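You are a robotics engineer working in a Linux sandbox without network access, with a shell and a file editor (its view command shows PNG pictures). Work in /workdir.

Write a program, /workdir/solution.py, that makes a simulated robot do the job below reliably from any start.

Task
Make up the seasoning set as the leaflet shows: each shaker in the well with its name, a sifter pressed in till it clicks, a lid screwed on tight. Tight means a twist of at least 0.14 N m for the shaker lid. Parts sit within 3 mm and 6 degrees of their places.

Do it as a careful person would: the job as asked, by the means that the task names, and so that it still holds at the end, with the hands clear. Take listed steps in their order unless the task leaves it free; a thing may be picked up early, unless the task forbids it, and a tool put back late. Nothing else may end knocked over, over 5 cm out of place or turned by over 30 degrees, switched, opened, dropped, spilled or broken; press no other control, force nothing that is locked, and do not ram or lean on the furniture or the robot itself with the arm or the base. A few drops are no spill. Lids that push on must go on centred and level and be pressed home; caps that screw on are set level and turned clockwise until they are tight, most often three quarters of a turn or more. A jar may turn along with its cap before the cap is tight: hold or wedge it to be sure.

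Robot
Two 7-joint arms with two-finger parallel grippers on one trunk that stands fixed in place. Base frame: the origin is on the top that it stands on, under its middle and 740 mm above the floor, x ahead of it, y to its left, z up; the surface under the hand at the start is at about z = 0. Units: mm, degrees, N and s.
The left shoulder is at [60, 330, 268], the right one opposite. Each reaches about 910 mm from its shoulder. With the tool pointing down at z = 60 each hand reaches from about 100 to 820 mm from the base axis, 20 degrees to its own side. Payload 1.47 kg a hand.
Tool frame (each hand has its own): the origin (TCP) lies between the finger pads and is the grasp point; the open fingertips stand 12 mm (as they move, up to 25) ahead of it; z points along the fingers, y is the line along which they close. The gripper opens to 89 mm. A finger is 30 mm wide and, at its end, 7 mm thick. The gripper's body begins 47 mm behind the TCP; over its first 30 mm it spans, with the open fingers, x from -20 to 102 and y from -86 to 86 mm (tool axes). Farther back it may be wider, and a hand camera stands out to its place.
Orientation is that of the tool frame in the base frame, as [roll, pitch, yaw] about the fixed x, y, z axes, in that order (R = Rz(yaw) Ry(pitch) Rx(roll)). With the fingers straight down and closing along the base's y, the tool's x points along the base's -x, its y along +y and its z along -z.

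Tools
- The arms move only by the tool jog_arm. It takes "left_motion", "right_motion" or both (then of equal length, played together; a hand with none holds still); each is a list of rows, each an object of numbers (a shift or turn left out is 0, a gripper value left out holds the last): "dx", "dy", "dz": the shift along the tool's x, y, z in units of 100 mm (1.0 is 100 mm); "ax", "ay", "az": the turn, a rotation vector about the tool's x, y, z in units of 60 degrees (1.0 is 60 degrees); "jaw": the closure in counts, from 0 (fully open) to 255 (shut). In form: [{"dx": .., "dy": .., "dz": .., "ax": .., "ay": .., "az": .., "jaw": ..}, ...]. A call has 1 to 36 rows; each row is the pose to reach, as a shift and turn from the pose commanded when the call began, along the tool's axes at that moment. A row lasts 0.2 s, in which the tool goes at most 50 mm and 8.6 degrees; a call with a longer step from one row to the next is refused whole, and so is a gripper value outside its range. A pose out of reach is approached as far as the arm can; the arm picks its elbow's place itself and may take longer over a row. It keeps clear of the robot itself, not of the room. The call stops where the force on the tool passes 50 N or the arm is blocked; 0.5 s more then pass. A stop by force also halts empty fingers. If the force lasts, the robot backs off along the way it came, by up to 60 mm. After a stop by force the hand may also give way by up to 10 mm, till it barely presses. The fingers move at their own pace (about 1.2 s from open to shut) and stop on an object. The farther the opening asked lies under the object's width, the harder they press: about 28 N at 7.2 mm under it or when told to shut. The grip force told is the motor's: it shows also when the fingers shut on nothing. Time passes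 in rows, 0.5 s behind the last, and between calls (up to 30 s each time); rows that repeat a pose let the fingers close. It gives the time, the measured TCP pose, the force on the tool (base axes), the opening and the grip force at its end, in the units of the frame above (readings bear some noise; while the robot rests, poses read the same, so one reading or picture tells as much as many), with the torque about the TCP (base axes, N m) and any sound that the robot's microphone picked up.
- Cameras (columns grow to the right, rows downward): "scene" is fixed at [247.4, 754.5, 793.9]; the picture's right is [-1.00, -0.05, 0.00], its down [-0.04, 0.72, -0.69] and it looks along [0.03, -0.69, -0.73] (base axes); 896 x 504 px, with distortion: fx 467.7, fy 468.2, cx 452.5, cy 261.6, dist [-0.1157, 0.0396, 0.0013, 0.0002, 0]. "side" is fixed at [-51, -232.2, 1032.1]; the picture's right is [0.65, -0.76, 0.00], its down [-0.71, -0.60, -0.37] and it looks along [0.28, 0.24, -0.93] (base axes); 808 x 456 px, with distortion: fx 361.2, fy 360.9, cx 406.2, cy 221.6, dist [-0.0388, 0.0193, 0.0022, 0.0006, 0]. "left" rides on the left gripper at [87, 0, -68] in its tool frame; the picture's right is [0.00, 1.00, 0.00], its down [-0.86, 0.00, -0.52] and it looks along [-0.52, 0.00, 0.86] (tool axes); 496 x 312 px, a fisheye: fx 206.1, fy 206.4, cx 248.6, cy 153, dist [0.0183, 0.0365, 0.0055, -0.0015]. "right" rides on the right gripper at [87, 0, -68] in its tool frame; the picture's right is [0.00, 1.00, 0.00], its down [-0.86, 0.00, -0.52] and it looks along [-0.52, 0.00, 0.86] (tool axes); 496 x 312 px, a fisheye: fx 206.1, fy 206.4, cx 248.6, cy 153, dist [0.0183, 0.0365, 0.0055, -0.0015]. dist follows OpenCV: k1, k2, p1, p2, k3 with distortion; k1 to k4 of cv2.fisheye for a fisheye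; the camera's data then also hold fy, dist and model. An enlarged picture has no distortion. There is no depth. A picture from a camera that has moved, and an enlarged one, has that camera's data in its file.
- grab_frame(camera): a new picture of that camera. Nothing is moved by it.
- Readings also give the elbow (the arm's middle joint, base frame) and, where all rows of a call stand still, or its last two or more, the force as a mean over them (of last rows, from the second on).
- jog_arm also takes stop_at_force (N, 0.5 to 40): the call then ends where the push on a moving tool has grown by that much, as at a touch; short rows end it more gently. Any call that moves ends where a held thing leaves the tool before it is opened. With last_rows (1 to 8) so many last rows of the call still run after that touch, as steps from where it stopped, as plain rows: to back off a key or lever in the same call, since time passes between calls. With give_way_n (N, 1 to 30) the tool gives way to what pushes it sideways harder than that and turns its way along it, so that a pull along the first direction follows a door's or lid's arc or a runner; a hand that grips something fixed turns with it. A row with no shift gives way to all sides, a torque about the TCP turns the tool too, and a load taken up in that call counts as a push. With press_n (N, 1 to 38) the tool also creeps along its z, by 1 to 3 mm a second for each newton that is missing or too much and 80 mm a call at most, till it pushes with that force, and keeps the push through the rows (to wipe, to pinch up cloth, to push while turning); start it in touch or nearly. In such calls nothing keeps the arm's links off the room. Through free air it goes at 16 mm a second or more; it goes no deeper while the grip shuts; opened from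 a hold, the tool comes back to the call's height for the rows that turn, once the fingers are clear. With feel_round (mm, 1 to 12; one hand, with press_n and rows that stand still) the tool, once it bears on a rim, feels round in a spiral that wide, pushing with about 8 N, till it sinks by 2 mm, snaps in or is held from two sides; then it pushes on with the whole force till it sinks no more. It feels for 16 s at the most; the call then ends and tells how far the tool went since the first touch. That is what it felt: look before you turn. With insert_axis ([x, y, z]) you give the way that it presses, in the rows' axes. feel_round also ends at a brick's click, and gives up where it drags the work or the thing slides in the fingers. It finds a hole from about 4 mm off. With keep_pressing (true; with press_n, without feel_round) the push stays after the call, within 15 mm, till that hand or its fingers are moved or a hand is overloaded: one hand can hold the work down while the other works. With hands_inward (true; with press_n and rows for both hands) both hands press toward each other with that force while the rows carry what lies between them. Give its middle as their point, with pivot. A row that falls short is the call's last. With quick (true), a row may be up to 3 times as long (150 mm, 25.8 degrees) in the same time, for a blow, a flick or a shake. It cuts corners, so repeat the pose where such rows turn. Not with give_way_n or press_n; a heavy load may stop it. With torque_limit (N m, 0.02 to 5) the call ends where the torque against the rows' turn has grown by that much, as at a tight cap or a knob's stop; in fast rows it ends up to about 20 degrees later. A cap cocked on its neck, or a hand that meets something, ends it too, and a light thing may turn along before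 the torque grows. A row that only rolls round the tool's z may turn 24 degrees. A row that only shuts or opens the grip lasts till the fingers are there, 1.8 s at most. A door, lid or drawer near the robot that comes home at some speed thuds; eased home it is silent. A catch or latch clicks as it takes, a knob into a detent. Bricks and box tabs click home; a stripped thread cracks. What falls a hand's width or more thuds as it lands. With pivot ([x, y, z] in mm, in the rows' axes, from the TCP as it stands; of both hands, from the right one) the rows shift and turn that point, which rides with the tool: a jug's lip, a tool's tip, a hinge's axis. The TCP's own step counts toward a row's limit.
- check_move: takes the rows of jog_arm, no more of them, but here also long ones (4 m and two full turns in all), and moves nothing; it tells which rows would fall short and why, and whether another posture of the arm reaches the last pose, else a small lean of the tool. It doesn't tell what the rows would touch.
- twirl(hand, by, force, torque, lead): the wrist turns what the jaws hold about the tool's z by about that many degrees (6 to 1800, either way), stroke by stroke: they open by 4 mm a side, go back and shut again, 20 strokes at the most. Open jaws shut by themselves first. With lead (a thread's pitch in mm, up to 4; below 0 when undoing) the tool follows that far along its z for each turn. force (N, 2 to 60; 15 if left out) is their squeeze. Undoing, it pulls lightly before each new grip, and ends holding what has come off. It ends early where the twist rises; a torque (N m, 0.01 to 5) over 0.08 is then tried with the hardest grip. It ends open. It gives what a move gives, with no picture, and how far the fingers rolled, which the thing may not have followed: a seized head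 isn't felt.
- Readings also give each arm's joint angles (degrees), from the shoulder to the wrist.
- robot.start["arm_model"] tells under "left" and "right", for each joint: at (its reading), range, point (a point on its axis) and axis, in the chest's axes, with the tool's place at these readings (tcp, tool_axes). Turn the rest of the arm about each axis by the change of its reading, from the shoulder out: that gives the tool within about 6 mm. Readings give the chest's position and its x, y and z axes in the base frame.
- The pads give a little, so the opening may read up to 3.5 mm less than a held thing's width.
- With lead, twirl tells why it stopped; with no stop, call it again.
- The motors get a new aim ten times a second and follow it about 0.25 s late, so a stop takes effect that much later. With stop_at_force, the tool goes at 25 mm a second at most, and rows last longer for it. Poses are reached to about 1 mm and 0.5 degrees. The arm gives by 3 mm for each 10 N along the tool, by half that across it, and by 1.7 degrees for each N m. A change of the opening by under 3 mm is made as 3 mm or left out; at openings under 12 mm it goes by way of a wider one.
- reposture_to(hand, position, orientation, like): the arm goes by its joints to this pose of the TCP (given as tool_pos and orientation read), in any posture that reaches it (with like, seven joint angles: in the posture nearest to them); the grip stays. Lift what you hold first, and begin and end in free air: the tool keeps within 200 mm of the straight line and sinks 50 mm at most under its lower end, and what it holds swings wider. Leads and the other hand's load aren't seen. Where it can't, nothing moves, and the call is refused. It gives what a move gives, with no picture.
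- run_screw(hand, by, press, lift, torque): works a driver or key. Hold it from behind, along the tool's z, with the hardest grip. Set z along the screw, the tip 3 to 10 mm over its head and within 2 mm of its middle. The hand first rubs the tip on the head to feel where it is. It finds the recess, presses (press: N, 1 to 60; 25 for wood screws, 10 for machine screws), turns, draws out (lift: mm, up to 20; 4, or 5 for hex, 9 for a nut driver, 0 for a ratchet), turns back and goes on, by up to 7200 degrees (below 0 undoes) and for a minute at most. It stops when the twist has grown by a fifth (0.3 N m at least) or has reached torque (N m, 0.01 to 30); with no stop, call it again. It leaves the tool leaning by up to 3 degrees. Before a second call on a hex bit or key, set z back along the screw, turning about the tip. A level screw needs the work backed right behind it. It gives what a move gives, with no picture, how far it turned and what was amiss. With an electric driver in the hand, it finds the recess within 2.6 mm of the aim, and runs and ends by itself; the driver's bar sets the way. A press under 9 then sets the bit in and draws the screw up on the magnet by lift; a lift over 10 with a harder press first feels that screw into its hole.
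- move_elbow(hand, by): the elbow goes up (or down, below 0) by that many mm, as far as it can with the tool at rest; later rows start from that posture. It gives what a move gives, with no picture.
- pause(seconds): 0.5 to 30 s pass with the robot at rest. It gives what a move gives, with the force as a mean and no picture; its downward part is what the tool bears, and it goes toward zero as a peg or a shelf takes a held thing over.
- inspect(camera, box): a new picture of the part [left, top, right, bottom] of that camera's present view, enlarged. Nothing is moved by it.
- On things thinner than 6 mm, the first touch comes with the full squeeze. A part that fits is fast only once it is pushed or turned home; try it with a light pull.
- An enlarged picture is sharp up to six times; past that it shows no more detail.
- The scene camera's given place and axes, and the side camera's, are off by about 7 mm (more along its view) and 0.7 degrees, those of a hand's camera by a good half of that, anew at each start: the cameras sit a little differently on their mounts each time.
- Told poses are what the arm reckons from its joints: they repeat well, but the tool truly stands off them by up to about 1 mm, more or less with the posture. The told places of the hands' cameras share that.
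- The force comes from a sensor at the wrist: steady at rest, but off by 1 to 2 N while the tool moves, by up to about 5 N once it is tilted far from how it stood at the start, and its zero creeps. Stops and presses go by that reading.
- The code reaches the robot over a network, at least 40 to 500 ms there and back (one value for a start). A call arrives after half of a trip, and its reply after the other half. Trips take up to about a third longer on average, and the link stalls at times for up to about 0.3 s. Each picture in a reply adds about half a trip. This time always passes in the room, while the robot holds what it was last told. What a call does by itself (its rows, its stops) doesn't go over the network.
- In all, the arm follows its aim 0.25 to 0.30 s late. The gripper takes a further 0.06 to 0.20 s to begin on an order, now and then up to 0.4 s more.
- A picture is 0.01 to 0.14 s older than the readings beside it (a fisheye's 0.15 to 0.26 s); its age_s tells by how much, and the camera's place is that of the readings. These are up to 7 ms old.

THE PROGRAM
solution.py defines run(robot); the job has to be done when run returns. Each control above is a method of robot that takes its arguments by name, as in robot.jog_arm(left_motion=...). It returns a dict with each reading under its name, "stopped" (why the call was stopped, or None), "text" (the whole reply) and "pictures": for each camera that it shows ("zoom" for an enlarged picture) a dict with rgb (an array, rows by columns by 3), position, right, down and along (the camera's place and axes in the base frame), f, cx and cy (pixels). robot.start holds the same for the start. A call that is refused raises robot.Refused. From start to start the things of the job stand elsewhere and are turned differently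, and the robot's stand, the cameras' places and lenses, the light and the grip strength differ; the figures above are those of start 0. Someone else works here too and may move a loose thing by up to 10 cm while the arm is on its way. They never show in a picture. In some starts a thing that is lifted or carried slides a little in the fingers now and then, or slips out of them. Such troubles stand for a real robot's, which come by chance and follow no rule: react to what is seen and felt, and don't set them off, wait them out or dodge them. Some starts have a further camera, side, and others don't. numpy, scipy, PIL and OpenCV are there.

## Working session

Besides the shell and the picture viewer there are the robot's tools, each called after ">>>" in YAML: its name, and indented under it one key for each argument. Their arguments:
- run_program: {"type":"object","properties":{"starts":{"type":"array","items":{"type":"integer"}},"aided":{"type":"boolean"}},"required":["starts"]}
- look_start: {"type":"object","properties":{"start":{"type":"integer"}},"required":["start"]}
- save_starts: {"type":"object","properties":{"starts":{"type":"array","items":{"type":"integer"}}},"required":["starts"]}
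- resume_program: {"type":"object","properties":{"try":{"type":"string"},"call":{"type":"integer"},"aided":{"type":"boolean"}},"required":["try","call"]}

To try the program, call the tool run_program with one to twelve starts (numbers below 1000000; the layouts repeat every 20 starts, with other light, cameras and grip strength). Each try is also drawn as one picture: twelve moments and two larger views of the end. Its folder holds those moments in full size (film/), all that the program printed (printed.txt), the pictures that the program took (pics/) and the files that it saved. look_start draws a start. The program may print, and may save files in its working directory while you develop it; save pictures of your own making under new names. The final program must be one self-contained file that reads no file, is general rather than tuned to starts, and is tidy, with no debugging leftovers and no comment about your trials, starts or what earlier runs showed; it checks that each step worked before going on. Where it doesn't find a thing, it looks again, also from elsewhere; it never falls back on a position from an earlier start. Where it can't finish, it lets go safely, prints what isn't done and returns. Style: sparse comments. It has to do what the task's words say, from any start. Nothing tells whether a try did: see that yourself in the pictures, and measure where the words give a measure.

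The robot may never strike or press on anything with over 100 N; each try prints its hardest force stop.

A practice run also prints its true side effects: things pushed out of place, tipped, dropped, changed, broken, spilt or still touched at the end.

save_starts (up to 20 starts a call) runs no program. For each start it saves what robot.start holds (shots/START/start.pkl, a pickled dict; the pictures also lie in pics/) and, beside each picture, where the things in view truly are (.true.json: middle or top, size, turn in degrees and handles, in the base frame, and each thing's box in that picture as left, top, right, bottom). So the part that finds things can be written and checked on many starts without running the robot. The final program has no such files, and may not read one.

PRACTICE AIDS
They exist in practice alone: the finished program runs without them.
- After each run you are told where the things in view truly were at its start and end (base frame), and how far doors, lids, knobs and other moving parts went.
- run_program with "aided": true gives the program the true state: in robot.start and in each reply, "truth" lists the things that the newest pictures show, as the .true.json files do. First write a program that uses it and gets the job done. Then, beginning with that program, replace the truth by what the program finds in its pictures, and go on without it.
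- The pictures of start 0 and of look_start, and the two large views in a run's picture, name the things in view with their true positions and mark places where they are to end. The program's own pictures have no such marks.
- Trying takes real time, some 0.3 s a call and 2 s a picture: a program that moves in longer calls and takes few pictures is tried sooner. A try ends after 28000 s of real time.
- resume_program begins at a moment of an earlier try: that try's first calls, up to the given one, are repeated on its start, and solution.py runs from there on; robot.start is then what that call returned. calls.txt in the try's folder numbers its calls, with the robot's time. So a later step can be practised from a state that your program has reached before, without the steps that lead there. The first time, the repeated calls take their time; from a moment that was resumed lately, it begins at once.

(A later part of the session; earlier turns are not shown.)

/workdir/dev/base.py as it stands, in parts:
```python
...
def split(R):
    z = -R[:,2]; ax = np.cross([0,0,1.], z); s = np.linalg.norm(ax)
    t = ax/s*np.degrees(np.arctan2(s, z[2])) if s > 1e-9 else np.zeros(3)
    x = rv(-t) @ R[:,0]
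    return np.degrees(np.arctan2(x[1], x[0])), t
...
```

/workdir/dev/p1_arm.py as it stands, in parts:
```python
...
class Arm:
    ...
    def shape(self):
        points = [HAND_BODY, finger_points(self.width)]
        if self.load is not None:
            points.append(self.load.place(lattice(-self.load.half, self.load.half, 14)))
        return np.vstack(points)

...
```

>>> run_program:
  starts: [101,102,103,104,105,106,107,108,109,110,111,112]
  aided: true

```text
start 101: the program ran to its end; ended at 212 s after 184 calls; force stops 0; side effects: none; picture: runs/008_start101/film.png
truly, at the start (base frame, mm): seasoning block middle [261.0, 154.0, 15.0], turned -97.0 degrees; garlic shaker middle [341.0, 502.0, 46.0], turned -113.0 degrees; paprika shaker middle [276.0, 481.0, 46.0], turned 95.0 degrees; basil shaker middle [397.0, 396.0, 21.0], turned -76.0 degrees; pepper shaker middle [277.0, 359.0, 46.0], turned 16.0 degrees; sifter middle [203.0, -93.0, 16.0], turned 90.0 degrees; sifter middle [42.0, -217.0, 6.0], turned -22.0 degrees; sifter middle [299.0, -104.0, 16.0], turned 85.0 degrees; sifter middle [275.0, -165.0, 16.0], turned 90.0 degrees; shaker lid middle [207.0, -261.0, 20.0], turned -30.0 degrees; shaker lid middle [304.0, -264.0, 20.0], turned -179.0 degrees; shaker lid middle [377.0, -55.0, 16.0], turned 34.0 degrees; shaker lid middle [372.0, -192.0, 20.0], turned 44.0 degrees; seasoning set leaflet middle [527.0, 160.0, 133.0], turned -90.0 degrees; lid board middle [275.0, -165.0, 5.0], turned -90.0 degrees
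truly, at the end (base frame, mm): seasoning block middle [261.0, 154.0, 15.0], turned -97.0 degrees; garlic shaker middle [341.0, 502.0, 46.0], turned -113.0 degrees; paprika shaker middle [276.0, 481.0, 46.0], turned 95.0 degrees; basil shaker middle [397.0, 396.0, 21.0], turned -76.0 degrees; pepper shaker middle [277.0, 359.0, 46.0], turned 16.0 degrees; sifter middle [203.0, -93.0, 16.0], turned 90.0 degrees; sifter middle [42.0, -217.0, 6.0], turned -22.0 degrees; sifter middle [299.0, -104.0, 16.0], turned 85.0 degrees; sifter middle [275.0, -165.0, 16.0], turned 90.0 degrees; shaker lid middle [207.0, -261.0, 20.0], turned -30.0 degrees; shaker lid middle [304.0, -264.0, 20.0], turned -179.0 degrees; shaker lid middle [377.0, -55.0, 16.0], turned 34.0 degrees; shaker lid middle [372.0, -192.0, 20.0], turned 44.0 degrees; lid board middle [275.0, -165.0, 5.0], turned -90.0 degrees; shaker board middle [256.0, 433.0, 5.0], turned -87.0 degrees; basil plant middle [575.0, -461.0, 125.0], turned -90.0 degrees
trouble reposture_to was refused: it found no way there; nothing moved
trouble reposture_to was refused: it found no way there; nothing moved
50 pictures

start 102: the program ran to its end; ended at 287 s after 181 calls; force stops 0; side effects: none; picture: runs/008_start102/film.png
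truly, at the start (base frame, mm): seasoning block middle [309.0, 91.0, 15.0], turned -92.0 degrees; garlic shaker middle [374.0, 415.0, 46.0], turned -160.0 degrees; paprika shaker middle [312.0, 413.0, 46.0], turned 12.0 degrees; basil shaker middle [394.0, 328.0, 46.0], turned 31.0 degrees; pepper shaker middle [296.0, 346.0, 46.0], turned -156.0 degrees; sifter middle [180.0, -50.0, 6.0], turned -84.0 degrees; sifter middle [253.0, -215.0, 16.0], turned 90.0 degrees; sifter middle [389.0, -200.0, 16.0], turned -33.0 degrees; sifter middle [317.0, -252.0, 16.0], turned 105.0 degrees; shaker lid middle [238.0, -273.0, 20.0], turned 154.0 degrees; shaker lid middle [321.0, -318.0, 20.0], turned -105.0 degrees; shaker lid middle [398.0, -108.0, 20.0], turned -128.0 degrees; shaker lid middle [406.0, -299.0, 20.0], turned 167.0 degrees; seasoning set leaflet middle [581.0, 173.0, 133.0], turned -79.0 degrees; lid board middle [325.0, -215.0, 5.0], turned -90.0 degrees; shaker board middle [303.0, 376.0, 5.0], turned -82.0 degrees
truly, at the end (base frame, mm): seasoning block middle [309.0, 91.0, 15.0], turned -92.0 degrees; garlic shaker middle [374.0, 415.0, 46.0], turned -160.0 degrees; paprika shaker middle [312.0, 413.0, 46.0], turned 12.0 degrees; basil shaker middle [394.0, 328.0, 46.0], turned 31.0 degrees; pepper shaker middle [296.0, 346.0, 46.0], turned -156.0 degrees; sifter middle [180.0, -50.0, 6.0], turned -84.0 degrees; sifter middle [253.0, -215.0, 16.0], turned 90.0 degrees; sifter middle [389.0, -200.0, 16.0], turned -33.0 degrees; sifter middle [317.0, -252.0, 16.0], turned 105.0 degrees; shaker lid middle [238.0, -273.0, 20.0], turned 154.0 degrees; shaker lid middle [321.0, -318.0, 20.0], turned -105.0 degrees; shaker lid middle [398.0, -108.0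, 20.0], turned -128.0 degrees; shaker lid middle [406.0, -299.0, 20.0], turned 167.0 degrees; lid board middle [325.0, -215.0, 5.0], turned -90.0 degrees; basil plant middle [625.0, -511.0, 125.0], turned -90.0 degrees; shaker board middle [303.0, 376.0, 5.0], turned -82.0 degrees
52 pictures

start 103: the program ran to its end; ended at 214 s after 181 calls; force stops 0; side effects: none; picture: runs/008_start103/film.png
truly, at the start (base frame, mm): seasoning block middle [300.0, 103.0, 15.0], turned -84.0 degrees; garlic shaker middle [366.0, 472.0, 46.0], turned -106.0 degrees; paprika shaker middle [274.0, 426.0, 46.0], turned -98.0 degrees; basil shaker middle [347.0, 311.0, 46.0], turned 79.0 degrees; pepper shaker middle [255.0, 356.0, 46.0], turned 1.0 degrees; sifter middle [255.0, -143.0, 16.0], turned 90.0 degrees; sifter middle [254.0, -215.0, 16.0], turned 90.0 degrees; sifter middle [345.0, -126.0, 16.0], turned 1.0 degrees; sifter middle [366.0, -231.0, 16.0], turned -3.0 degrees; shaker lid middle [193.0, -274.0, 10.0], turned -157.0 degrees; shaker lid middle [326.0, -287.0, 20.0], turned 90.0 degrees; shaker lid middle [401.0, -169.0, 20.0], turned -166.0 degrees; shaker lid middle [408.0, -309.0, 20.0], turned 178.0 degrees; seasoning set leaflet middle [568.0, 84.0, 133.0], turned -87.0 degrees; lid board middle [326.0, -215.0, 5.0], turned -90.0 degrees; shaker board middle [320.0, 380.0, 5.0], turned -90.0 degrees
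truly, at the end (base frame, mm): seasoning block middle [300.0, 103.0, 15.0], turned -84.0 degrees; garlic shaker middle [366.0, 472.0, 46.0], turned -106.0 degrees; paprika shaker middle [274.0, 426.0, 46.0], turned -98.0 degrees; basil shaker middle [347.0, 311.0, 46.0], turned 79.0 degrees; pepper shaker middle [255.0, 356.0, 46.0], turned 1.0 degrees; sifter middle [255.0, -143.0, 16.0], turned 90.0 degrees; sifter middle [254.0, -215.0, 16.0], turned 90.0 degrees; sifter middle [345.0, -126.0, 16.0], turned 1.0 degrees; sifter middle [366.0, -231.0, 16.0], turned -3.0 degrees; shaker lid middle [193.0, -274.0, 10.0], turned -157.0 degrees; shaker lid middle [326.0, -287.0, 20.0], turned 90.0 degrees; shaker lid middle [401.0, -169.0, 20.0], turned -166.0 degrees; shaker lid middle [408.0, -309.0, 20.0], turned 178.0 degrees; lid board middle [326.0, -215.0, 5.0], turned -90.0 degrees; basil plant middle [625.0, -511.0, 125.0], turned -90.0 degrees; shaker board middle [320.0, 380.0, 5.0], turned -90.0 degrees
52 pictures

start 104: the program ran to its end; ended at 233 s after 186 calls; force stops 0; side effects: none; picture: runs/008_start104/film.png
truly, at the start (base frame, mm): seasoning block middle [316.0, 106.0, 15.0], turned -99.0 degrees; garlic shaker middle [343.0, 458.0, 46.0], turned -159.0 degrees; paprika shaker middle [285.0, 407.0, 46.0], turned -98.0 degrees; basil shaker middle [369.0, 349.0, 46.0], turned -81.0 degrees; pepper shaker middle [278.0, 340.0, 46.0], turned -88.0 degrees; sifter middle [253.0, -143.0, 16.0], turned 90.0 degrees; sifter middle [253.0, -215.0, 16.0], turned 90.0 degrees; sifter middle [327.0, -110.0, 16.0], turned 94.0 degrees; sifter middle [404.0, -315.0, 16.0], turned -115.0 degrees; shaker lid middle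 [197.0, -297.0, 15.0], turned 43.0 degrees; shaker lid middle [325.0, -287.0, 20.0], turned 90.0 degrees; shaker lid middle [434.0, -120.0, 18.0], turned 172.0 degrees; shaker lid middle [320.0, -215.0, 20.0], turned -65.0 degrees; seasoning set leaflet middle [574.0, 157.0, 133.0], turned -101.0 degrees; lid board middle [325.0, -215.0, 5.0], turned -90.0 degrees; shaker board middle [319.0, 390.0, 5.0], turned -84.0 degrees
truly, at the end (base frame, mm): seasoning block middle [316.0, 106.0, 15.0], turned -99.0 degrees; garlic shaker middle [343.0, 458.0, 46.0], turned -159.0 degrees; paprika shaker middle [285.0, 407.0, 46.0], turned -98.0 degrees; basil shaker middle [369.0, 349.0, 46.0], turned -81.0 degrees; pepper shaker middle [278.0, 340.0, 46.0], turned -88.0 degrees; sifter middle [253.0, -143.0, 16.0], turned 90.0 degrees; sifter middle [253.0, -215.0, 16.0], turned 90.0 degrees; sifter middle [327.0, -110.0, 16.0], turned 94.0 degrees; sifter middle [404.0, -315.0, 16.0], turned -115.0 degrees; shaker lid middle [197.0, -297.0, 15.0], turned 43.0 degrees; shaker lid middle [325.0, -287.0, 20.0], turned 90.0 degrees; shaker lid middle [434.0, -120.0, 18.0], turned 172.0 degrees; shaker lid middle [320.0, -215.0, 20.0], turned -65.0 degrees; lid board middle [325.0, -215.0, 5.0], turned -90.0 degrees; shaker board middle [319.0, 390.0, 5.0], turned -84.0 degrees; seasoning set leaflet middle [574.0, 157.0, 133.0], turned -101.0 degrees
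52 pictures

start 105: the program ran to its end; ended at 219 s after 184 calls; force stops 0; side effects: none; picture: runs/008_start105/film.png
truly, at the start (base frame, mm): seasoning block middle [323.0, 192.0, 15.0], turned -92.0 degrees; garlic shaker middle [367.0, 576.0, 46.0], turned 110.0 degrees; paprika shaker middle [284.0, 526.0, 46.0], turned 76.0 degrees; basil shaker middle [363.0, 438.0, 46.0], turned -89.0 degrees; pepper shaker middle [294.0, 459.0, 46.0], turned 118.0 degrees; sifter middle [218.0, 73.0, 6.0], turned -38.0 degrees; sifter middle [114.0, -216.0, 6.0], turned -176.0 degrees; sifter middle [427.0, -169.0, 16.0], turned -169.0 degrees; sifter middle [325.0, -33.0, 16.0], turned -71.0 degrees; shaker lid middle [257.0, -156.0, 20.0], turned -89.0 degrees; shaker lid middle [319.0, -218.0, 20.0], turned 161.0 degrees; shaker lid middle [430.0, 0.0, 16.0], turned 170.0 degrees; shaker lid middle [397.0, -115.0, 20.0], turned 90.0 degrees; seasoning set leaflet middle [567.0, 260.0, 133.0], turned -86.0 degrees; lid board middle [325.0, -115.0, 5.0], turned -90.0 degrees; shaker board middle [319.0, 486.0, 5.0], turned -92.0 degrees
truly, at the end (base frame, mm): seasoning block middle [323.0, 192.0, 15.0], turned -92.0 degrees; garlic shaker middle [367.0, 576.0, 46.0], turned 110.0 degrees; paprika shaker middle [284.0, 526.0, 46.0], turned 76.0 degrees; basil shaker middle [363.0, 438.0, 46.0], turned -89.0 degrees; pepper shaker middle [294.0, 459.0, 46.0], turned 118.0 degrees; sifter middle [218.0, 73.0, 6.0], turned -38.0 degrees; sifter middle [114.0, -216.0, 6.0], turned -176.0 degrees; sifter middle [427.0, -169.0, 16.0], turned -169.0 degrees; sifter middle [325.0, -33.0, 16.0], turned -71.0 degrees; shaker lid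 middle [257.0, -156.0, 20.0], turned -89.0 degrees; shaker lid middle [319.0, -218.0, 20.0], turned 161.0 degrees; shaker lid middle [430.0, 0.0, 16.0], turned 170.0 degrees; shaker lid middle [397.0, -115.0, 20.0], turned 90.0 degrees; lid board middle [325.0, -115.0, 5.0], turned -90.0 degrees; shaker board middle [319.0, 486.0, 5.0], turned -92.0 degrees; basil plant middle [625.0, -411.0, 125.0], turned -90.0 degrees
trouble reposture_to was refused: it found no way there; nothing moved
trouble reposture_to was refused: it found no way there; nothing moved
50 pictures

start 106: the program ran to its end; ended at 207 s after 182 calls; force stops 0; side effects: none; picture: runs/008_start106/film.png
truly, at the start (base frame, mm): seasoning block middle [272.0, 143.0, 15.0], turned -88.0 degrees; garlic shaker middle [290.0, 456.0, 46.0], turned -41.0 degrees; paprika shaker middle [202.0, 472.0, 46.0], turned 25.0 degrees; basil shaker middle [318.0, 351.0, 46.0], turned -140.0 degrees; pepper shaker middle [224.0, 384.0, 46.0], turned -94.0 degrees; sifter middle [203.0, -93.0, 16.0], turned 90.0 degrees; sifter middle [203.0, -165.0, 16.0], turned 90.0 degrees; sifter middle [377.0, -59.0, 16.0], turned -107.0 degrees; sifter middle [363.0, -269.0, 16.0], turned 142.0 degrees; shaker lid middle [109.0, -228.0, 10.0], turned 170.0 degrees; shaker lid middle [269.0, -176.0, 20.0], turned 178.0 degrees; shaker lid middle [230.0, -282.0, 17.0], turned -48.0 degrees; shaker lid middle [313.0, -71.0, 20.0], turned 34.0 degrees; seasoning set leaflet middle [523.0, 128.0, 133.0], turned -88.0 degrees; lid board middle [275.0, -165.0, 5.0], turned -90.0 degrees; shaker board middle [270.0, 430.0, 5.0], turned -90.0 degrees
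truly, at the end (base frame, mm): seasoning block middle [272.0, 143.0, 15.0], turned -88.0 degrees; garlic shaker middle [290.0, 456.0, 46.0], turned -41.0 degrees; paprika shaker middle [202.0, 472.0, 46.0], turned 25.0 degrees; basil shaker middle [318.0, 351.0, 46.0], turned -140.0 degrees; pepper shaker middle [224.0, 384.0, 46.0], turned -94.0 degrees; sifter middle [203.0, -93.0, 16.0], turned 90.0 degrees; sifter middle [203.0, -165.0, 16.0], turned 90.0 degrees; sifter middle [377.0, -59.0, 16.0], turned -107.0 degrees; sifter middle [363.0, -269.0, 16.0], turned 142.0 degrees; shaker lid middle [109.0, -228.0, 10.0], turned 170.0 degrees; shaker lid middle [269.0, -176.0, 20.0], turned 178.0 degrees; shaker lid middle [230.0, -282.0, 17.0], turned -48.0 degrees; shaker lid middle [313.0, -71.0, 20.0], turned 34.0 degrees; lid board middle [275.0, -165.0, 5.0], turned -90.0 degrees; seasoning set leaflet middle [523.0, 128.0, 133.0], turned -88.0 degrees; shaker board middle [270.0, 430.0, 5.0], turned -90.0 degrees
trouble reposture_to was refused: it found no way there; nothing moved
trouble reposture_to was refused: it found no way there; nothing moved
50 pictures

start 107: the program ran to its end; ended at 227 s after 181 calls; force stops 0; side effects: none; picture: runs/008_start107/film.png
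truly, at the start (base frame, mm): seasoning block middle [270.0, 127.0, 15.0], turned -86.0 degrees; garlic shaker middle [314.0, 575.0, 21.0], turned -166.0 degrees; paprika shaker middle [254.0, 449.0, 46.0], turned 38.0 degrees; basil shaker middle [361.0, 363.0, 46.0], turned -81.0 degrees; pepper shaker middle [269.0, 334.0, 46.0], turned -176.0 degrees; sifter middle [203.0, -93.0, 16.0], turned 90.0 degrees; sifter middle [53.0, -179.0, 6.0], turned 7.0 degrees; sifter middle [275.0, -104.0, 16.0], turned 46.0 degrees; sifter middle [314.0, -179.0, 16.0], turned -80.0 degrees; shaker lid middle [172.0, -271.0, 17.0], turned -163.0 degrees; shaker lid middle [244.0, -282.0, 18.0], turned 40.0 degrees; shaker lid middle [374.0, -132.0, 20.0], turned 108.0 degrees; shaker lid middle [337.0, -282.0, 17.0], turned -95.0 degrees; seasoning set leaflet middle [522.0, 256.0, 133.0], turned -92.0 degrees; lid board middle [275.0, -165.0, 5.0], turned -90.0 degrees; shaker board middle [274.0, 424.0, 5.0], turned -86.0 degrees
truly, at the end (base frame, mm): seasoning block middle [270.0, 127.0, 15.0], turned -86.0 degrees; garlic shaker middle [314.0, 575.0, 21.0], turned -166.0 degrees; paprika shaker middle [254.0, 449.0, 46.0], turned 38.0 degrees; basil shaker middle [361.0, 363.0, 46.0], turned -81.0 degrees; pepper shaker middle [269.0, 334.0, 46.0], turned -176.0 degrees; sifter middle [203.0, -93.0, 16.0], turned 90.0 degrees; sifter middle [53.0, -179.0, 6.0], turned 7.0 degrees; sifter middle [275.0, -104.0, 16.0], turned 46.0 degrees; sifter middle [314.0, -179.0, 16.0], turned -80.0 degrees; shaker lid middle [172.0, -271.0, 17.0], turned -163.0 degrees; shaker lid middle [244.0, -282.0, 18.0], turned 40.0 degrees; shaker lid middle [374.0, -132.0, 20.0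], turned 108.0 degrees; shaker lid middle [337.0, -282.0, 17.0], turned -95.0 degrees; lid board middle [275.0, -165.0, 5.0], turned -90.0 degrees; basil plant middle [575.0, -461.0, 125.0], turned -90.0 degrees; shaker board middle [274.0, 424.0, 5.0], turned -86.0 degrees
trouble reposture_to was refused: it found no way there; nothing moved
trouble reposture_to was refused: it found no way there; nothing moved
50 pictures

start 108: the program ran to its end; ended at 210 s after 175 calls; force stops 0; side effects: none; picture: runs/008_start108/film.png
truly, at the start (base frame, mm): seasoning block middle [219.0, 202.0, 15.0], turned -87.0 degrees; garlic shaker middle [322.0, 554.0, 46.0], turned -58.0 degrees; paprika shaker middle [241.0, 523.0, 46.0], turned -4.0 degrees; basil shaker middle [259.0, 437.0, 46.0], turned -95.0 degrees; pepper shaker middle [171.0, 573.0, 46.0], turned 106.0 degrees; sifter middle [153.0, -43.0, 16.0], turned 90.0 degrees; sifter middle [153.0, -115.0, 16.0], turned 90.0 degrees; sifter middle [191.0, -169.0, 16.0], turned 14.0 degrees; sifter middle [225.0, -115.0, 16.0], turned 90.0 degrees; shaker lid middle [85.0, -215.0, 10.0], turned -155.0 degrees; shaker lid middle [345.0, -205.0, 16.0], turned 24.0 degrees; shaker lid middle [284.0, 3.0, 17.0], turned -174.0 degrees; shaker lid middle [184.0, -236.0, 16.0], turned -64.0 degrees; seasoning set leaflet middle [480.0, 274.0, 133.0], turned -84.0 degrees; lid board middle [225.0, -115.0, 5.0], turned -90.0 degrees; shaker board middle [220.0, 489.0, 5.0], turned -98.0 degrees
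truly, at the end (base frame, mm): seasoning block middle [219.0, 202.0, 15.0], turned -87.0 degrees; garlic shaker middle [322.0, 554.0, 46.0], turned -58.0 degrees; paprika shaker middle [241.0, 523.0, 46.0], turned -4.0 degrees; basil shaker middle [259.0, 437.0, 46.0], turned -95.0 degrees; pepper shaker middle [171.0, 573.0, 46.0], turned 106.0 degrees; sifter middle [153.0, -43.0, 16.0], turned 90.0 degrees; sifter middle [153.0, -115.0, 16.0], turned 90.0 degrees; sifter middle [191.0, -169.0, 16.0], turned 14.0 degrees; sifter middle [225.0, -115.0, 16.0], turned 90.0 degrees; shaker lid middle [85.0, -215.0, 10.0], turned -155.0 degrees; shaker lid middle [345.0, -205.0, 16.0], turned 24.0 degrees; shaker lid middle [284.0, 3.0, 17.0], turned -174.0 degrees; shaker lid middle [184.0, -236.0, 16.0], turned -64.0 degrees; lid board middle [225.0, -115.0, 5.0], turned -90.0 degrees; seasoning set leaflet middle [480.0, 274.0, 133.0], turned -84.0 degrees; shaker board middle [220.0, 489.0, 5.0], turned -98.0 degrees
trouble reposture_to was refused: it found no way there; nothing moved
trouble reposture_to was refused: it found no way there; nothing moved
trouble reposture_to was refused: it found no way there; nothing moved
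trouble reposture_to was refused: it found no way there; nothing moved
trouble reposture_to was refused: it found no way there; nothing moved
47 pictures

start 109: the program ran to its end; ended at 285 s after 179 calls; force stops 0; side effects: none; picture: runs/008_start109/film.png
truly, at the start (base frame, mm): seasoning block middle [264.0, 136.0, 15.0], turned -91.0 degrees; garlic shaker middle [344.0, 507.0, 46.0], turned -115.0 degrees; paprika shaker middle [208.0, 462.0, 46.0], turned 156.0 degrees; basil shaker middle [339.0, 370.0, 46.0], turned -124.0 degrees; pepper shaker middle [248.0, 360.0, 46.0], turned 162.0 degrees; sifter middle [203.0, -93.0, 16.0], turned 90.0 degrees; sifter middle [214.0, -202.0, 16.0], turned -141.0 degrees; sifter middle [336.0, -227.0, 16.0], turned -82.0 degrees; sifter middle [359.0, -152.0, 16.0], turned 94.0 degrees; shaker lid middle [161.0, -273.0, 15.0], turned -130.0 degrees; shaker lid middle [248.0, -273.0, 20.0], turned 69.0 degrees; shaker lid middle [342.0, -70.0, 20.0], turned -46.0 degrees; shaker lid middle [346.0, -285.0, 17.0], turned 91.0 degrees; seasoning set leaflet middle [510.0, 203.0, 133.0], turned -85.0 degrees; lid board middle [275.0, -165.0, 5.0], turned -90.0 degrees
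truly, at the end (base frame, mm): seasoning block middle [264.0, 136.0, 15.0], turned -91.0 degrees; garlic shaker middle [344.0, 507.0, 46.0], turned -115.0 degrees; paprika shaker middle [208.0, 462.0, 46.0], turned 156.0 degrees; basil shaker middle [339.0, 370.0, 46.0], turned -124.0 degrees; pepper shaker middle [248.0, 360.0, 46.0], turned 162.0 degrees; sifter middle [203.0, -93.0, 16.0], turned 90.0 degrees; sifter middle [214.0, -202.0, 16.0], turned -141.0 degrees; sifter middle [336.0, -227.0, 16.0], turned -82.0 degrees; sifter middle [359.0, -152.0, 16.0], turned 94.0 degrees; shaker lid middle [161.0, -273.0, 15.0], turned -130.0 degrees; shaker lid middle [248.0, -273.0, 20.0], turned 69.0 degrees; shaker lid middle [342.0, -70.0, 20.0], turned -46.0 degrees; shaker lid middle [346.0, -285.0, 17.0], turned 91.0 degrees; lid board middle [275.0, -165.0, 5.0], turned -90.0 degrees; basil plant middle [575.0, -461.0, 125.0], turned -90.0 degrees; shaker board middle [267.0, 437.0, 5.0], turned -89.0 degrees
52 pictures

start 110: the program ran to its end; ended at 227 s after 178 calls; force stops 0; side effects: none; picture: runs/008_start110/film.png
truly, at the start (base frame, mm): seasoning block middle [299.0, 193.0, 15.0], turned -85.0 degrees; garlic shaker middle [337.0, 568.0, 46.0], turned -1.0 degrees; paprika shaker middle [274.0, 473.0, 46.0], turned 14.0 degrees; basil shaker middle [391.0, 391.0, 46.0], turned -75.0 degrees; pepper shaker middle [348.0, 502.0, 46.0], turned -68.0 degrees; sifter middle [253.0, -43.0, 16.0], turned 90.0 degrees; sifter middle [253.0, -218.0, 16.0], turned -115.0 degrees; sifter middle [311.0, -50.0, 16.0], turned 155.0 degrees; sifter middle [328.0, -166.0, 16.0], turned 37.0 degrees; shaker lid middle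 [181.0, -221.0, 10.0], turned -76.0 degrees; shaker lid middle [400.0, -112.0, 20.0], turned 156.0 degrees; shaker lid middle [390.0, -7.0, 20.0], turned 176.0 degrees; shaker lid middle [386.0, -230.0, 19.0], turned -91.0 degrees; lid board middle [325.0, -115.0, 5.0], turned -90.0 degrees; seasoning set leaflet middle [571.0, 238.0, 133.0], turned -83.0 degrees; basil plant middle [625.0, -411.0, 125.0], turned -90.0 degrees
truly, at the end (base frame, mm): seasoning block middle [299.0, 193.0, 15.0], turned -85.0 degrees; garlic shaker middle [337.0, 568.0, 46.0], turned -1.0 degrees; paprika shaker middle [274.0, 473.0, 46.0], turned 14.0 degrees; basil shaker middle [391.0, 391.0, 46.0], turned -75.0 degrees; pepper shaker middle [348.0, 502.0, 46.0], turned -68.0 degrees; sifter middle [253.0, -43.0, 16.0], turned 90.0 degrees; sifter middle [253.0, -218.0, 16.0], turned -115.0 degrees; sifter middle [311.0, -50.0, 16.0], turned 155.0 degrees; sifter middle [328.0, -166.0, 16.0], turned 37.0 degrees; shaker lid middle [181.0, -221.0, 10.0], turned -76.0 degrees; shaker lid middle [400.0, -112.0, 20.0], turned 156.0 degrees; shaker lid middle [390.0, -7.0, 20.0], turned 176.0 degrees; shaker lid middle [386.0, -230.0, 19.0], turned -91.0 degrees; lid board middle [325.0, -115.0, 5.0], turned -90.0 degrees; shaker board middle [320.0, 480.0, 5.0], turned -90.0 degrees; basil plant middle [625.0, -411.0, 125.0], turned -90.0 degrees
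trouble reposture_to was refused: it found no way there; nothing moved
51 pictures

start 111: the program ran to its end; ended at 245 s after 175 calls; force stops 0; side effects: none; picture: runs/008_start111/film.png
truly, at the start (base frame, mm): seasoning block middle [299.0, 97.0, 15.0], turned -91.0 degrees; garlic shaker middle [355.0, 450.0, 46.0], turned -151.0 degrees; paprika shaker middle [247.0, 532.0, 21.0], turned -154.0 degrees; basil shaker middle [398.0, 314.0, 46.0], turned 62.0 degrees; pepper shaker middle [294.0, 305.0, 46.0], turned 41.0 degrees; sifter middle [253.0, -143.0, 16.0], turned 90.0 degrees; sifter middle [248.0, -254.0, 16.0], turned 86.0 degrees; sifter middle [325.0, -143.0, 16.0], turned 90.0 degrees; sifter middle [325.0, -215.0, 16.0], turned 90.0 degrees; shaker lid middle [183.0, -321.0, 10.0], turned -171.0 degrees; shaker lid middle [274.0, -336.0, 16.0], turned 117.0 degrees; shaker lid middle [383.0, -139.0, 20.0], turned -33.0 degrees; shaker lid middle [398.0, -334.0, 17.0], turned -154.0 degrees; seasoning set leaflet middle [567.0, 153.0, 133.0], turned -89.0 degrees; basil plant middle [625.0, -511.0, 125.0], turned -90.0 degrees; lid board middle [325.0, -215.0, 5.0], turned -90.0 degrees
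truly, at the end (base frame, mm): seasoning block middle [299.0, 97.0, 15.0], turned -91.0 degrees; garlic shaker middle [355.0, 450.0, 46.0], turned -151.0 degrees; paprika shaker middle [247.0, 532.0, 21.0], turned -154.0 degrees; basil shaker middle [398.0, 314.0, 46.0], turned 62.0 degrees; pepper shaker middle [294.0, 305.0, 46.0], turned 41.0 degrees; sifter middle [253.0, -143.0, 16.0], turned 90.0 degrees; sifter middle [248.0, -254.0, 16.0], turned 86.0 degrees; sifter middle [325.0, -143.0, 16.0], turned 90.0 degrees; sifter middle [325.0, -215.0, 16.0], turned 90.0 degrees; shaker lid middle [183.0, -321.0, 10.0], turned -171.0 degrees; shaker lid middle [274.0, -336.0, 16.0], turned 117.0 degrees; shaker lid middle [383.0, -139.0, 20.0], turned -33.0 degrees; shaker lid middle [398.0, -334.0, 17.0], turned -154.0 degrees; lid board middle [325.0, -215.0, 5.0], turned -90.0 degrees; basil plant middle [625.0, -511.0, 125.0], turned -90.0 degrees; shaker board middle [320.0, 380.0, 5.0], turned -90.0 degrees
trouble the left arm cannot reach [ 306. -342.  145.]
51 pictures

start 112: the program ran to its end; ended at 221 s after 179 calls; force stops 0; side effects: none; picture: runs/008_start112/film.png
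truly, at the start (base frame, mm): seasoning block middle [319.0, 53.0, 15.0], turned -88.0 degrees; garlic shaker middle [383.0, 406.0, 46.0], turned 80.0 degrees; paprika shaker middle [472.0, 244.0, 29.0], turned 89.0 degrees; basil shaker middle [364.0, 330.0, 46.0], turned 82.0 degrees; pepper shaker middle [279.0, 252.0, 46.0], turned 123.0 degrees; sifter middle [253.0, -193.0, 16.0], turned 90.0 degrees; sifter middle [253.0, -265.0, 16.0], turned 90.0 degrees; sifter middle [346.0, -149.0, 12.0], turned -168.0 degrees; sifter middle [326.0, -362.0, 16.0], turned 1.0 degrees; shaker lid middle [188.0, -308.0, 10.0], turned -109.0 degrees; shaker lid middle [414.0, -334.0, 20.0], turned 45.0 degrees; shaker lid middle [419.0, -237.0, 20.0], turned 54.0 degrees; shaker lid middle [334.0, -295.0, 20.0], turned -152.0 degrees; seasoning set leaflet middle [582.0, 44.0, 133.0], turned -95.0 degrees; lid board middle [325.0, -265.0, 5.0], turned -90.0 degrees; shaker board middle [320.0, 330.0, 5.0], turned -90.0 degrees
truly, at the end (base frame, mm): seasoning block middle [319.0, 53.0, 15.0], turned -88.0 degrees; garlic shaker middle [383.0, 406.0, 46.0], turned 80.0 degrees; paprika shaker middle [472.0, 244.0, 29.0], turned 89.0 degrees; basil shaker middle [364.0, 330.0, 46.0], turned 82.0 degrees; pepper shaker middle [279.0, 252.0, 46.0], turned 123.0 degrees; sifter middle [253.0, -193.0, 16.0], turned 90.0 degrees; sifter middle [253.0, -265.0, 16.0], turned 90.0 degrees; sifter middle [346.0, -149.0, 12.0], turned -168.0 degrees; sifter middle [326.0, -362.0, 16.0], turned 1.0 degrees; shaker lid middle [188.0, -308.0, 10.0], turned -109.0 degrees; shaker lid middle [414.0, -334.0, 20.0], turned 45.0 degrees; shaker lid middle [419.0, -237.0, 20.0],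 turned 54.0 degrees; shaker lid middle [334.0, -295.0, 20.0], turned -152.0 degrees; lid board middle [325.0, -265.0, 5.0], turned -90.0 degrees; shaker board middle [320.0, 330.0, 5.0], turned -90.0 degrees; basil plant middle [625.0, -561.0, 125.0], turned -90.0 degrees
52 pictures
```

>>> run_program:
  starts: [114,115,116,117,118,119]
  aided: true

```text
start 114: the program ran to its end; ended at 269 s after 183 calls; force stops 0; side effects: none; picture: runs/009_start114/film.png
truly, at the start (base frame, mm): seasoning block middle [312.0, 105.0, 15.0], turned -84.0 degrees; garlic shaker middle [388.0, 464.0, 46.0], turned -91.0 degrees; paprika shaker middle [281.0, 423.0, 46.0], turned 113.0 degrees; basil shaker middle [424.0, 389.0, 43.0], turned -44.0 degrees; pepper shaker middle [268.0, 358.0, 46.0], turned -92.0 degrees; sifter middle [253.0, -143.0, 16.0], turned 90.0 degrees; sifter middle [253.0, -215.0, 16.0], turned 90.0 degrees; sifter middle [367.0, -212.0, 16.0], turned -143.0 degrees; sifter middle [289.0, -288.0, 16.0], turned -93.0 degrees; shaker lid middle [228.0, -294.0, 20.0], turned 30.0 degrees; shaker lid middle [434.0, -209.0, 20.0], turned -61.0 degrees; shaker lid middle [313.0, -119.0, 20.0], turned 96.0 degrees; shaker lid middle [420.0, -330.0, 17.0], turned -146.0 degrees; lid board middle [325.0, -215.0, 5.0], turned -90.0 degrees; seasoning set leaflet middle [564.0, 96.0, 133.0], turned -89.0 degrees; basil plant middle [625.0, -511.0, 125.0], turned -90.0 degrees
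truly, at the end (base frame, mm): seasoning block middle [312.0, 105.0, 15.0], turned -84.0 degrees; garlic shaker middle [388.0, 464.0, 46.0], turned -91.0 degrees; paprika shaker middle [281.0, 423.0, 46.0], turned 113.0 degrees; basil shaker middle [424.0, 389.0, 43.0], turned -44.0 degrees; pepper shaker middle [268.0, 358.0, 46.0], turned -92.0 degrees; sifter middle [253.0, -143.0, 16.0], turned 90.0 degrees; sifter middle [253.0, -215.0, 16.0], turned 90.0 degrees; sifter middle [367.0, -212.0, 16.0], turned -143.0 degrees; sifter middle [289.0, -288.0, 16.0], turned -93.0 degrees; shaker lid middle [228.0, -294.0, 20.0], turned 30.0 degrees; shaker lid middle [434.0, -209.0, 20.0], turned -61.0 degrees; shaker lid middle [313.0, -119.0, 20.0], turned 96.0 degrees; shaker lid middle [420.0, -330.0, 17.0], turned -146.0 degrees; lid board middle [325.0, -215.0, 5.0], turned -90.0 degrees; basil plant middle [625.0, -511.0, 125.0], turned -90.0 degrees; shaker board middle [313.0, 405.0, 5.0], turned -88.0 degrees
52 pictures

start 115: the program ran to its end; ended at 207 s after 181 calls; force stops 0; side effects: none; picture: runs/009_start115/film.png
truly, at the start (base frame, mm): seasoning block middle [305.0, 90.0, 15.0], turned -90.0 degrees; garlic shaker middle [429.0, 268.0, 21.0], turned -55.0 degrees; paprika shaker middle [254.0, 418.0, 46.0], turned -115.0 degrees; basil shaker middle [317.0, 333.0, 46.0], turned 79.0 degrees; pepper shaker middle [249.0, 528.0, 21.0], turned 97.0 degrees; sifter middle [253.0, -143.0, 16.0], turned 90.0 degrees; sifter middle [265.0, -249.0, 16.0], turned 94.0 degrees; sifter middle [306.0, -171.0, 16.0], turned 180.0 degrees; sifter middle [428.0, -302.0, 16.0], turned -18.0 degrees; shaker lid middle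 [199.0, -311.0, 15.0], turned 53.0 degrees; shaker lid middle [325.0, -319.0, 20.0], turned 147.0 degrees; shaker lid middle [403.0, -96.0, 17.0], turned 24.0 degrees; shaker lid middle [444.0, -191.0, 17.0], turned 67.0 degrees; seasoning set leaflet middle [582.0, 120.0, 133.0], turned -91.0 degrees; lid board middle [325.0, -215.0, 5.0], turned -90.0 degrees; shaker board middle [305.0, 394.0, 5.0], turned -81.0 degrees
truly, at the end (base frame, mm): seasoning block middle [305.0, 90.0, 15.0], turned -90.0 degrees; garlic shaker middle [429.0, 268.0, 21.0], turned -55.0 degrees; paprika shaker middle [254.0, 418.0, 46.0], turned -115.0 degrees; basil shaker middle [317.0, 333.0, 46.0], turned 79.0 degrees; pepper shaker middle [249.0, 528.0, 21.0], turned 97.0 degrees; sifter middle [253.0, -143.0, 16.0], turned 90.0 degrees; sifter middle [265.0, -249.0, 16.0], turned 94.0 degrees; sifter middle [306.0, -171.0, 16.0], turned 180.0 degrees; sifter middle [428.0, -302.0, 16.0], turned -18.0 degrees; shaker lid middle [199.0, -311.0, 15.0], turned 53.0 degrees; shaker lid middle [325.0, -319.0, 20.0], turned 147.0 degrees; shaker lid middle [403.0, -96.0, 17.0], turned 24.0 degrees; shaker lid middle [444.0, -191.0, 17.0], turned 67.0 degrees; lid board middle [325.0, -215.0, 5.0], turned -90.0 degrees; seasoning set leaflet middle [582.0, 120.0, 133.0], turned -91.0 degrees; shaker board middle [305.0, 394.0, 5.0], turned -81.0 degrees
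52 pictures

start 116: the program ran to its end; ended at 262 s after 181 calls; force stops 0; side effects: none; picture: runs/009_start116/film.png
truly, at the start (base frame, mm): seasoning block middle [314.0, 195.0, 15.0], turned -88.0 degrees; garlic shaker middle [410.0, 399.0, 46.0], turned -35.0 degrees; paprika shaker middle [254.0, 547.0, 46.0], turned -57.0 degrees; basil shaker middle [339.0, 449.0, 46.0], turned -114.0 degrees; pepper shaker middle [274.0, 434.0, 46.0], turned -94.0 degrees; sifter middle [253.0, -43.0, 16.0], turned 90.0 degrees; sifter middle [253.0, -115.0, 16.0], turned 90.0 degrees; sifter middle [391.0, -172.0, 16.0], turned -173.0 degrees; sifter middle [325.0, -115.0, 16.0], turned 90.0 degrees; shaker lid middle [205.0, -194.0, 17.0], turned -177.0 degrees; shaker lid middle [281.0, -171.0, 20.0], turned 14.0 degrees; shaker lid middle [390.0, -16.0, 20.0], turned 24.0 degrees; shaker lid middle [322.0, -31.0, 20.0], turned 87.0 degrees; seasoning set leaflet middle [574.0, 272.0, 133.0], turned -90.0 degrees; lid board middle [325.0, -115.0, 5.0], turned -90.0 degrees; shaker board middle [320.0, 480.0, 5.0], turned -90.0 degrees
truly, at the end (base frame, mm): seasoning block middle [314.0, 195.0, 15.0], turned -88.0 degrees; garlic shaker middle [410.0, 399.0, 46.0], turned -35.0 degrees; paprika shaker middle [254.0, 547.0, 46.0], turned -57.0 degrees; basil shaker middle [339.0, 449.0, 46.0], turned -114.0 degrees; pepper shaker middle [274.0, 434.0, 46.0], turned -94.0 degrees; sifter middle [253.0, -43.0, 16.0], turned 90.0 degrees; sifter middle [253.0, -115.0, 16.0], turned 90.0 degrees; sifter middle [391.0, -172.0, 16.0], turned -173.0 degrees; sifter middle [325.0, -115.0, 16.0], turned 90.0 degrees; shaker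 lid middle [205.0, -194.0, 17.0], turned -177.0 degrees; shaker lid middle [281.0, -171.0, 20.0], turned 14.0 degrees; shaker lid middle [390.0, -16.0, 20.0], turned 24.0 degrees; shaker lid middle [322.0, -31.0, 20.0], turned 87.0 degrees; lid board middle [325.0, -115.0, 5.0], turned -90.0 degrees; shaker board middle [320.0, 480.0, 5.0], turned -90.0 degrees; seasoning set leaflet middle [574.0, 272.0, 133.0], turned -90.0 degrees
52 pictures

start 117: the program ran to its end; ended at 233 s after 183 calls; force stops 0; side effects: none; picture: runs/009_start117/film.png
truly, at the start (base frame, mm): seasoning block middle [255.0, 190.0, 15.0], turned -90.0 degrees; garlic shaker middle [394.0, 486.0, 37.0], turned 79.0 degrees; paprika shaker middle [218.0, 475.0, 46.0], turned 71.0 degrees; basil shaker middle [345.0, 337.0, 21.0], turned -175.0 degrees; pepper shaker middle [221.0, 400.0, 46.0], turned -18.0 degrees; sifter middle [203.0, -43.0, 16.0], turned 90.0 degrees; sifter middle [112.0, -189.0, 6.0], turned 166.0 degrees; sifter middle [282.0, -8.0, 16.0], turned -50.0 degrees; sifter middle [254.0, -140.0, 16.0], turned -74.0 degrees; shaker lid middle [187.0, -177.0, 20.0], turned 147.0 degrees; shaker lid middle [311.0, -197.0, 20.0], turned 88.0 degrees; shaker lid middle [373.0, -44.0, 20.0], turned -35.0 degrees; shaker lid middle [376.0, -143.0, 20.0], turned 106.0 degrees; seasoning set leaflet middle [511.0, 276.0, 133.0], turned -89.0 degrees; lid board middle [275.0, -115.0, 5.0], turned -90.0 degrees; shaker board middle [258.0, 479.0, 5.0], turned -83.0 degrees
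truly, at the end (base frame, mm): seasoning block middle [255.0, 190.0, 15.0], turned -90.0 degrees; garlic shaker middle [394.0, 486.0, 37.0], turned 79.0 degrees; paprika shaker middle [218.0, 475.0, 46.0], turned 71.0 degrees; basil shaker middle [345.0, 337.0, 21.0], turned -175.0 degrees; pepper shaker middle [221.0, 400.0, 46.0], turned -18.0 degrees; sifter middle [203.0, -43.0, 16.0], turned 90.0 degrees; sifter middle [112.0, -189.0, 6.0], turned 166.0 degrees; sifter middle [282.0, -8.0, 16.0], turned -50.0 degrees; sifter middle [254.0, -140.0, 16.0], turned -74.0 degrees; shaker lid middle [187.0, -177.0, 20.0], turned 147.0 degrees; shaker lid middle [311.0, -197.0, 20.0], turned 88.0 degrees; shaker lid middle [373.0, -44.0, 20.0], turned -35.0 degrees; shaker lid middle [376.0, -143.0, 20.0], turned 106.0 degrees; lid board middle [275.0, -115.0, 5.0], turned -90.0 degrees; shaker board middle [258.0, 479.0, 5.0], turned -83.0 degrees; basil plant middle [575.0, -411.0, 125.0], turned -90.0 degrees
trouble reposture_to was refused: it found no way there; nothing moved
51 pictures

start 118: the program ran to its end; ended at 207 s after 180 calls; force stops 0; side effects: none; picture: runs/009_start118/film.png
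truly, at the start (base frame, mm): seasoning block middle [305.0, 90.0, 15.0], turned -90.0 degrees; garlic shaker middle [349.0, 449.0, 46.0], turned 74.0 degrees; paprika shaker middle [255.0, 461.0, 46.0], turned -89.0 degrees; basil shaker middle [375.0, 304.0, 46.0], turned 30.0 degrees; pepper shaker middle [287.0, 300.0, 46.0], turned 123.0 degrees; sifter middle [253.0, -143.0, 16.0], turned 90.0 degrees; sifter middle [179.0, -295.0, 6.0], turned -90.0 degrees; sifter middle [332.0, -114.0, 16.0], turned -177.0 degrees; sifter middle [342.0, -210.0, 16.0], turned 165.0 degrees; shaker lid middle [253.0, -287.0, 20.0], turned 90.0 degrees; shaker lid middle [357.0, -303.0, 20.0], turned -9.0 degrees; shaker lid middle [395.0, -109.0, 20.0], turned -23.0 degrees; shaker lid middle [397.0, -215.0, 20.0], turned 90.0 degrees; lid board middle [325.0, -215.0, 5.0], turned -90.0 degrees; seasoning set leaflet middle [575.0, 171.0, 133.0], turned -78.0 degrees; basil plant middle [625.0, -511.0, 125.0], turned -90.0 degrees
truly, at the end (base frame, mm): seasoning block middle [305.0, 90.0, 15.0], turned -90.0 degrees; garlic shaker middle [349.0, 449.0, 46.0], turned 74.0 degrees; paprika shaker middle [255.0, 461.0, 46.0], turned -89.0 degrees; basil shaker middle [375.0, 304.0, 46.0], turned 30.0 degrees; pepper shaker middle [287.0, 300.0, 46.0], turned 123.0 degrees; sifter middle [253.0, -143.0, 16.0], turned 90.0 degrees; sifter middle [179.0, -295.0, 6.0], turned -90.0 degrees; sifter middle [332.0, -114.0, 16.0], turned -177.0 degrees; sifter middle [342.0, -210.0, 16.0], turned 165.0 degrees; shaker lid middle [253.0, -287.0, 20.0], turned 90.0 degrees; shaker lid middle [357.0, -303.0, 20.0], turned -9.0 degrees; shaker lid middle [395.0, -109.0, 20.0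], turned -23.0 degrees; shaker lid middle [397.0, -215.0, 20.0], turned 90.0 degrees; lid board middle [325.0, -215.0, 5.0], turned -90.0 degrees; shaker board middle [320.0, 380.0, 5.0], turned -90.0 degrees; basil plant middle [625.0, -511.0, 125.0], turned -90.0 degrees
52 pictures

start 119: the program ran to its end; ended at 208 s after 173 calls; force stops 0; side effects: none; picture: runs/009_start119/film.png
truly, at the start (base frame, mm): seasoning block middle [202.0, 204.0, 15.0], turned -101.0 degrees; garlic shaker middle [357.0, 506.0, 21.0], turned 162.0 degrees; paprika shaker middle [227.0, 555.0, 46.0], turned -102.0 degrees; basil shaker middle [262.0, 456.0, 46.0], turned -88.0 degrees; pepper shaker middle [167.0, 501.0, 46.0], turned 94.0 degrees; sifter middle [153.0, -43.0, 16.0], turned 90.0 degrees; sifter middle [153.0, -115.0, 16.0], turned 90.0 degrees; sifter middle [266.0, 1.0, 12.0], turned -147.0 degrees; sifter middle [242.0, -89.0, 16.0], turned 59.0 degrees; shaker lid middle [75.0, -215.0, 10.0], turned -138.0 degrees; shaker lid middle [185.0, -194.0, 20.0], turned 103.0 degrees; shaker lid middle [314.0, -107.0, 20.0], turned -155.0 degrees; shaker lid middle [333.0, -190.0, 20.0], turned -1.0 degrees; seasoning set leaflet middle [482.0, 212.0, 133.0], turned -89.0 degrees; lid board middle [225.0, -115.0, 5.0], turned -90.0 degrees; shaker board middle [220.0, 480.0, 5.0], turned -90.0 degrees
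truly, at the end (base frame, mm): seasoning block middle [202.0, 204.0, 15.0], turned -101.0 degrees; garlic shaker middle [357.0, 506.0, 21.0], turned 162.0 degrees; paprika shaker middle [227.0, 555.0, 46.0], turned -102.0 degrees; basil shaker middle [262.0, 456.0, 46.0], turned -88.0 degrees; pepper shaker middle [167.0, 501.0, 46.0], turned 94.0 degrees; sifter middle [153.0, -43.0, 16.0], turned 90.0 degrees; sifter middle [153.0, -115.0, 16.0], turned 90.0 degrees; sifter middle [266.0, 1.0, 12.0], turned -147.0 degrees; sifter middle [242.0, -89.0, 16.0], turned 59.0 degrees; shaker lid middle [75.0, -215.0, 10.0], turned -138.0 degrees; shaker lid middle [185.0, -194.0, 20.0], turned 103.0 degrees; shaker lid middle [314.0, -107.0, 20.0], turned -155.0 degrees; shaker lid middle [333.0, -190.0, 20.0], turned -1.0 degrees; lid board middle [225.0, -115.0, 5.0], turned -90.0 degrees; basil plant middle [525.0, -411.0, 125.0], turned -90.0 degrees; shaker board middle [220.0, 480.0, 5.0], turned -90.0 degrees
trouble reposture_to was refused: it found no way there; nothing moved
trouble reposture_to was refused: it found no way there; nothing moved
trouble reposture_to was refused: it found no way there; nothing moved
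trouble reposture_to was refused: it found no way there; nothing moved
trouble reposture_to was refused: it found no way there; nothing moved
trouble reposture_to was refused: it found no way there; nothing moved
trouble reposture_to was refused: it found no way there; nothing moved
45 pictures
```

```bash
cd /workdir; du -sh runs; grep -n -i -B1 "refus" runs/008_start108/calls.txt | cut -c1-330 | head -40
```

```text
1.3G	runs
```

```bash
cd /workdir && df -h . | tail -1; ls runs/008_start108 | head; du -sh runs/008_start108/*; head -5 runs/008_start108/calls.txt | cut -c1-400; cat > dev/data.py <<'E'
import pickle, glob, numpy as np
RUNS = sorted(glob.glob('/workdir/runs/00[789]_start*'), key=lambda r: int(r.split('start')[-1]) % 20)
def load(i): return pickle.load(open(RUNS[i] + '/data.pkl', 'rb'))
E
python3 - <<'E'
import sys; sys.path.insert(0,'dev')
from data import *
d=load(8)
for e in d['log']: print(e['tag'], e['side'], e['p'].round(), e['picture']['rgb'].shape, round(e['picture']['f']))
print(d['truth'][1]); print(d['log'][0]['picture'].keys())
E
```

```text
/dev/vda        252G  2.7G   79G   4% /
calls.txt
data.pkl
film
film.png
pics
printed.txt
solution.py
4.0K	runs/008_start108/calls.txt
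37M	runs/008_start108/data.pkl
2.9M	runs/008_start108/film
1.4M	runs/008_start108/film.png
17M	runs/008_start108/pics
4.0K	runs/008_start108/printed.txt
20K	runs/008_start108/solution.py
1 2.1 s reposture_to
2 4.3 s reposture_to
3 5.4 s pause
4 7.0 s reposture_to
5 8.9 s reposture_to
survey left [330. 150. 300.] (496, 496, 3) 359
survey left [330. 150. 300.] (496, 496, 3) 360
survey left [420. 130. 300.] (496, 496, 3) 359
survey left [420. 130. 300.] (496, 496, 3) 360
survey left [420. 350. 300.] (496, 496, 3) 359
survey left [420. 350. 300.] (496, 496, 3) 360
survey left [400. 579. 300.] (496, 496, 3) 359
survey left [400. 579. 300.] (496, 496, 3) 360
survey left [230. 620. 300.] (496, 496, 3) 359
survey left [230. 620. 300.] (496, 496, 3) 360
block left [219. 286. 244.] (496, 496, 3) 410
block left [303. 203. 245.] (496, 496, 3) 408
block left [219. 119. 244.] (496, 496, 3) 408
block left [202. 182. 150.] (496, 496, 3) 475
block left [236. 223. 150.] (496, 496, 3) 476
garlic shaker left [352. 543. 175.] (496, 496, 3) 964
garlic shaker left [316. 585. 174.] (496, 496, 3) 934
paprika shaker left [272. 516. 174.] (496, 496, 3) 936
paprika shaker left [232. 553. 174.] (496, 496, 3) 953
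basil shaker left [286. 421. 175.] (496, 496, 3) 946
basil shaker left [260. 469. 174.] (496, 496, 3) 918
pepper shaker left [202. 576. 175.] (496, 496, 3) 925
pepper shaker left [152. 599. 175.] (496, 496, 3) 945
sifter left [ 164. -101.  120.] (496, 496, 3) 1230
sifter left [ 223. -173.  145.] (496, 496, 3) 1433
sifter left [ 202. -156.  119.] (496, 496, 3) 1232
shaker lid left [ 216. -242.  145.] (496, 496, 3) 1435
shaker lid left [ 195. -224.  119.] (496, 496, 3) 1232
survey right [ 420. -290.  300.] (496, 496, 3) 359
survey right [ 420. -290.  300.] (496, 496, 3) 360
survey right [400. -81. 300.] (496, 496, 3) 359
survey right [400. -81. 300.] (496, 496, 3) 360
survey right [330.  19. 300.] (496, 496, 3) 359
survey right [330.  19. 300.] (496, 496, 3) 360
survey right [ 330. -150.  220.] (496, 496, 3) 359
survey right [ 330. -150.  220.] (496, 496, 3) 360
block right [303. 201. 244.] (496, 496, 3) 410
block right [220. 285. 244.] (496, 496, 3) 407
block right [239. 185. 150.] (496, 496, 3) 475
sifter right [181. -28. 145.] (496, 496, 3) 1478
sifter right [145. -28. 119.] (496, 496, 3) 1267
sifter right [ 257. -111.  145.] (496, 496, 3) 1412
sifter right [222. -98. 119.] (496, 496, 3) 1232
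shaker lid right [ 375. -216.  145.] (496, 496, 3) 1478
shaker lid right [ 351. -190.  119.] (496, 496, 3) 1282
shaker lid right [315.   9. 146.] (496, 496, 3) 1433
shaker lid right [281.  19. 120.] (496, 496, 3) 1246
{'name': 'garlic shaker', 'centre': [322.0, 554.0, 46.0], 'size': [42.0, 42.0, 72.0], 'yaw': -58.0, 'tilt': 0, 'foot_top_z': [10.0, 82.0]}
dict_keys(['position', 'right', 'down', 'along', 'f', 'cx', 'cy', 'age_s', 'rgb'])
```

```bash
cd /workdir && cat > dev/show.py <<'E'
import sys; sys.path.insert(0,'/workdir/dev')
from data import *
import cv2
def mont(imgs, cols, w, out):
    imgs=[cv2.resize(np.ascontiguousarray(i),(w,int(w*i.shape[0]/i.shape[1])),interpolation=cv2.INTER_AREA if w<i.shape[1] else cv2.INTER_CUBIC) for i in imgs]
    h=max(i.shape[0] for i in imgs); rows=(len(imgs)+cols-1)//cols
    c=np.zeros((rows*h,cols*w,3),np.uint8)
    for k,i in enumerate(imgs): c[k//cols*h:k//cols*h+i.shape[0],k%cols*w:k%cols*w+w]=i if i.ndim==3 else i[...,None]
    cv2.imwrite(out,c[...,::-1])
if __name__=='__main__':
    d=load(int(sys.argv[1]))
    mont([e['picture']['rgb'] for e in d['log'] if any(t in e['tag'] for t in sys.argv[2].split(','))], int(sys.argv[3]), int(sys.argv[4]), '/workdir/pics/m.png')
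E
python3 dev/show.py 17 survey 6 300
```

```text
(no output)
```

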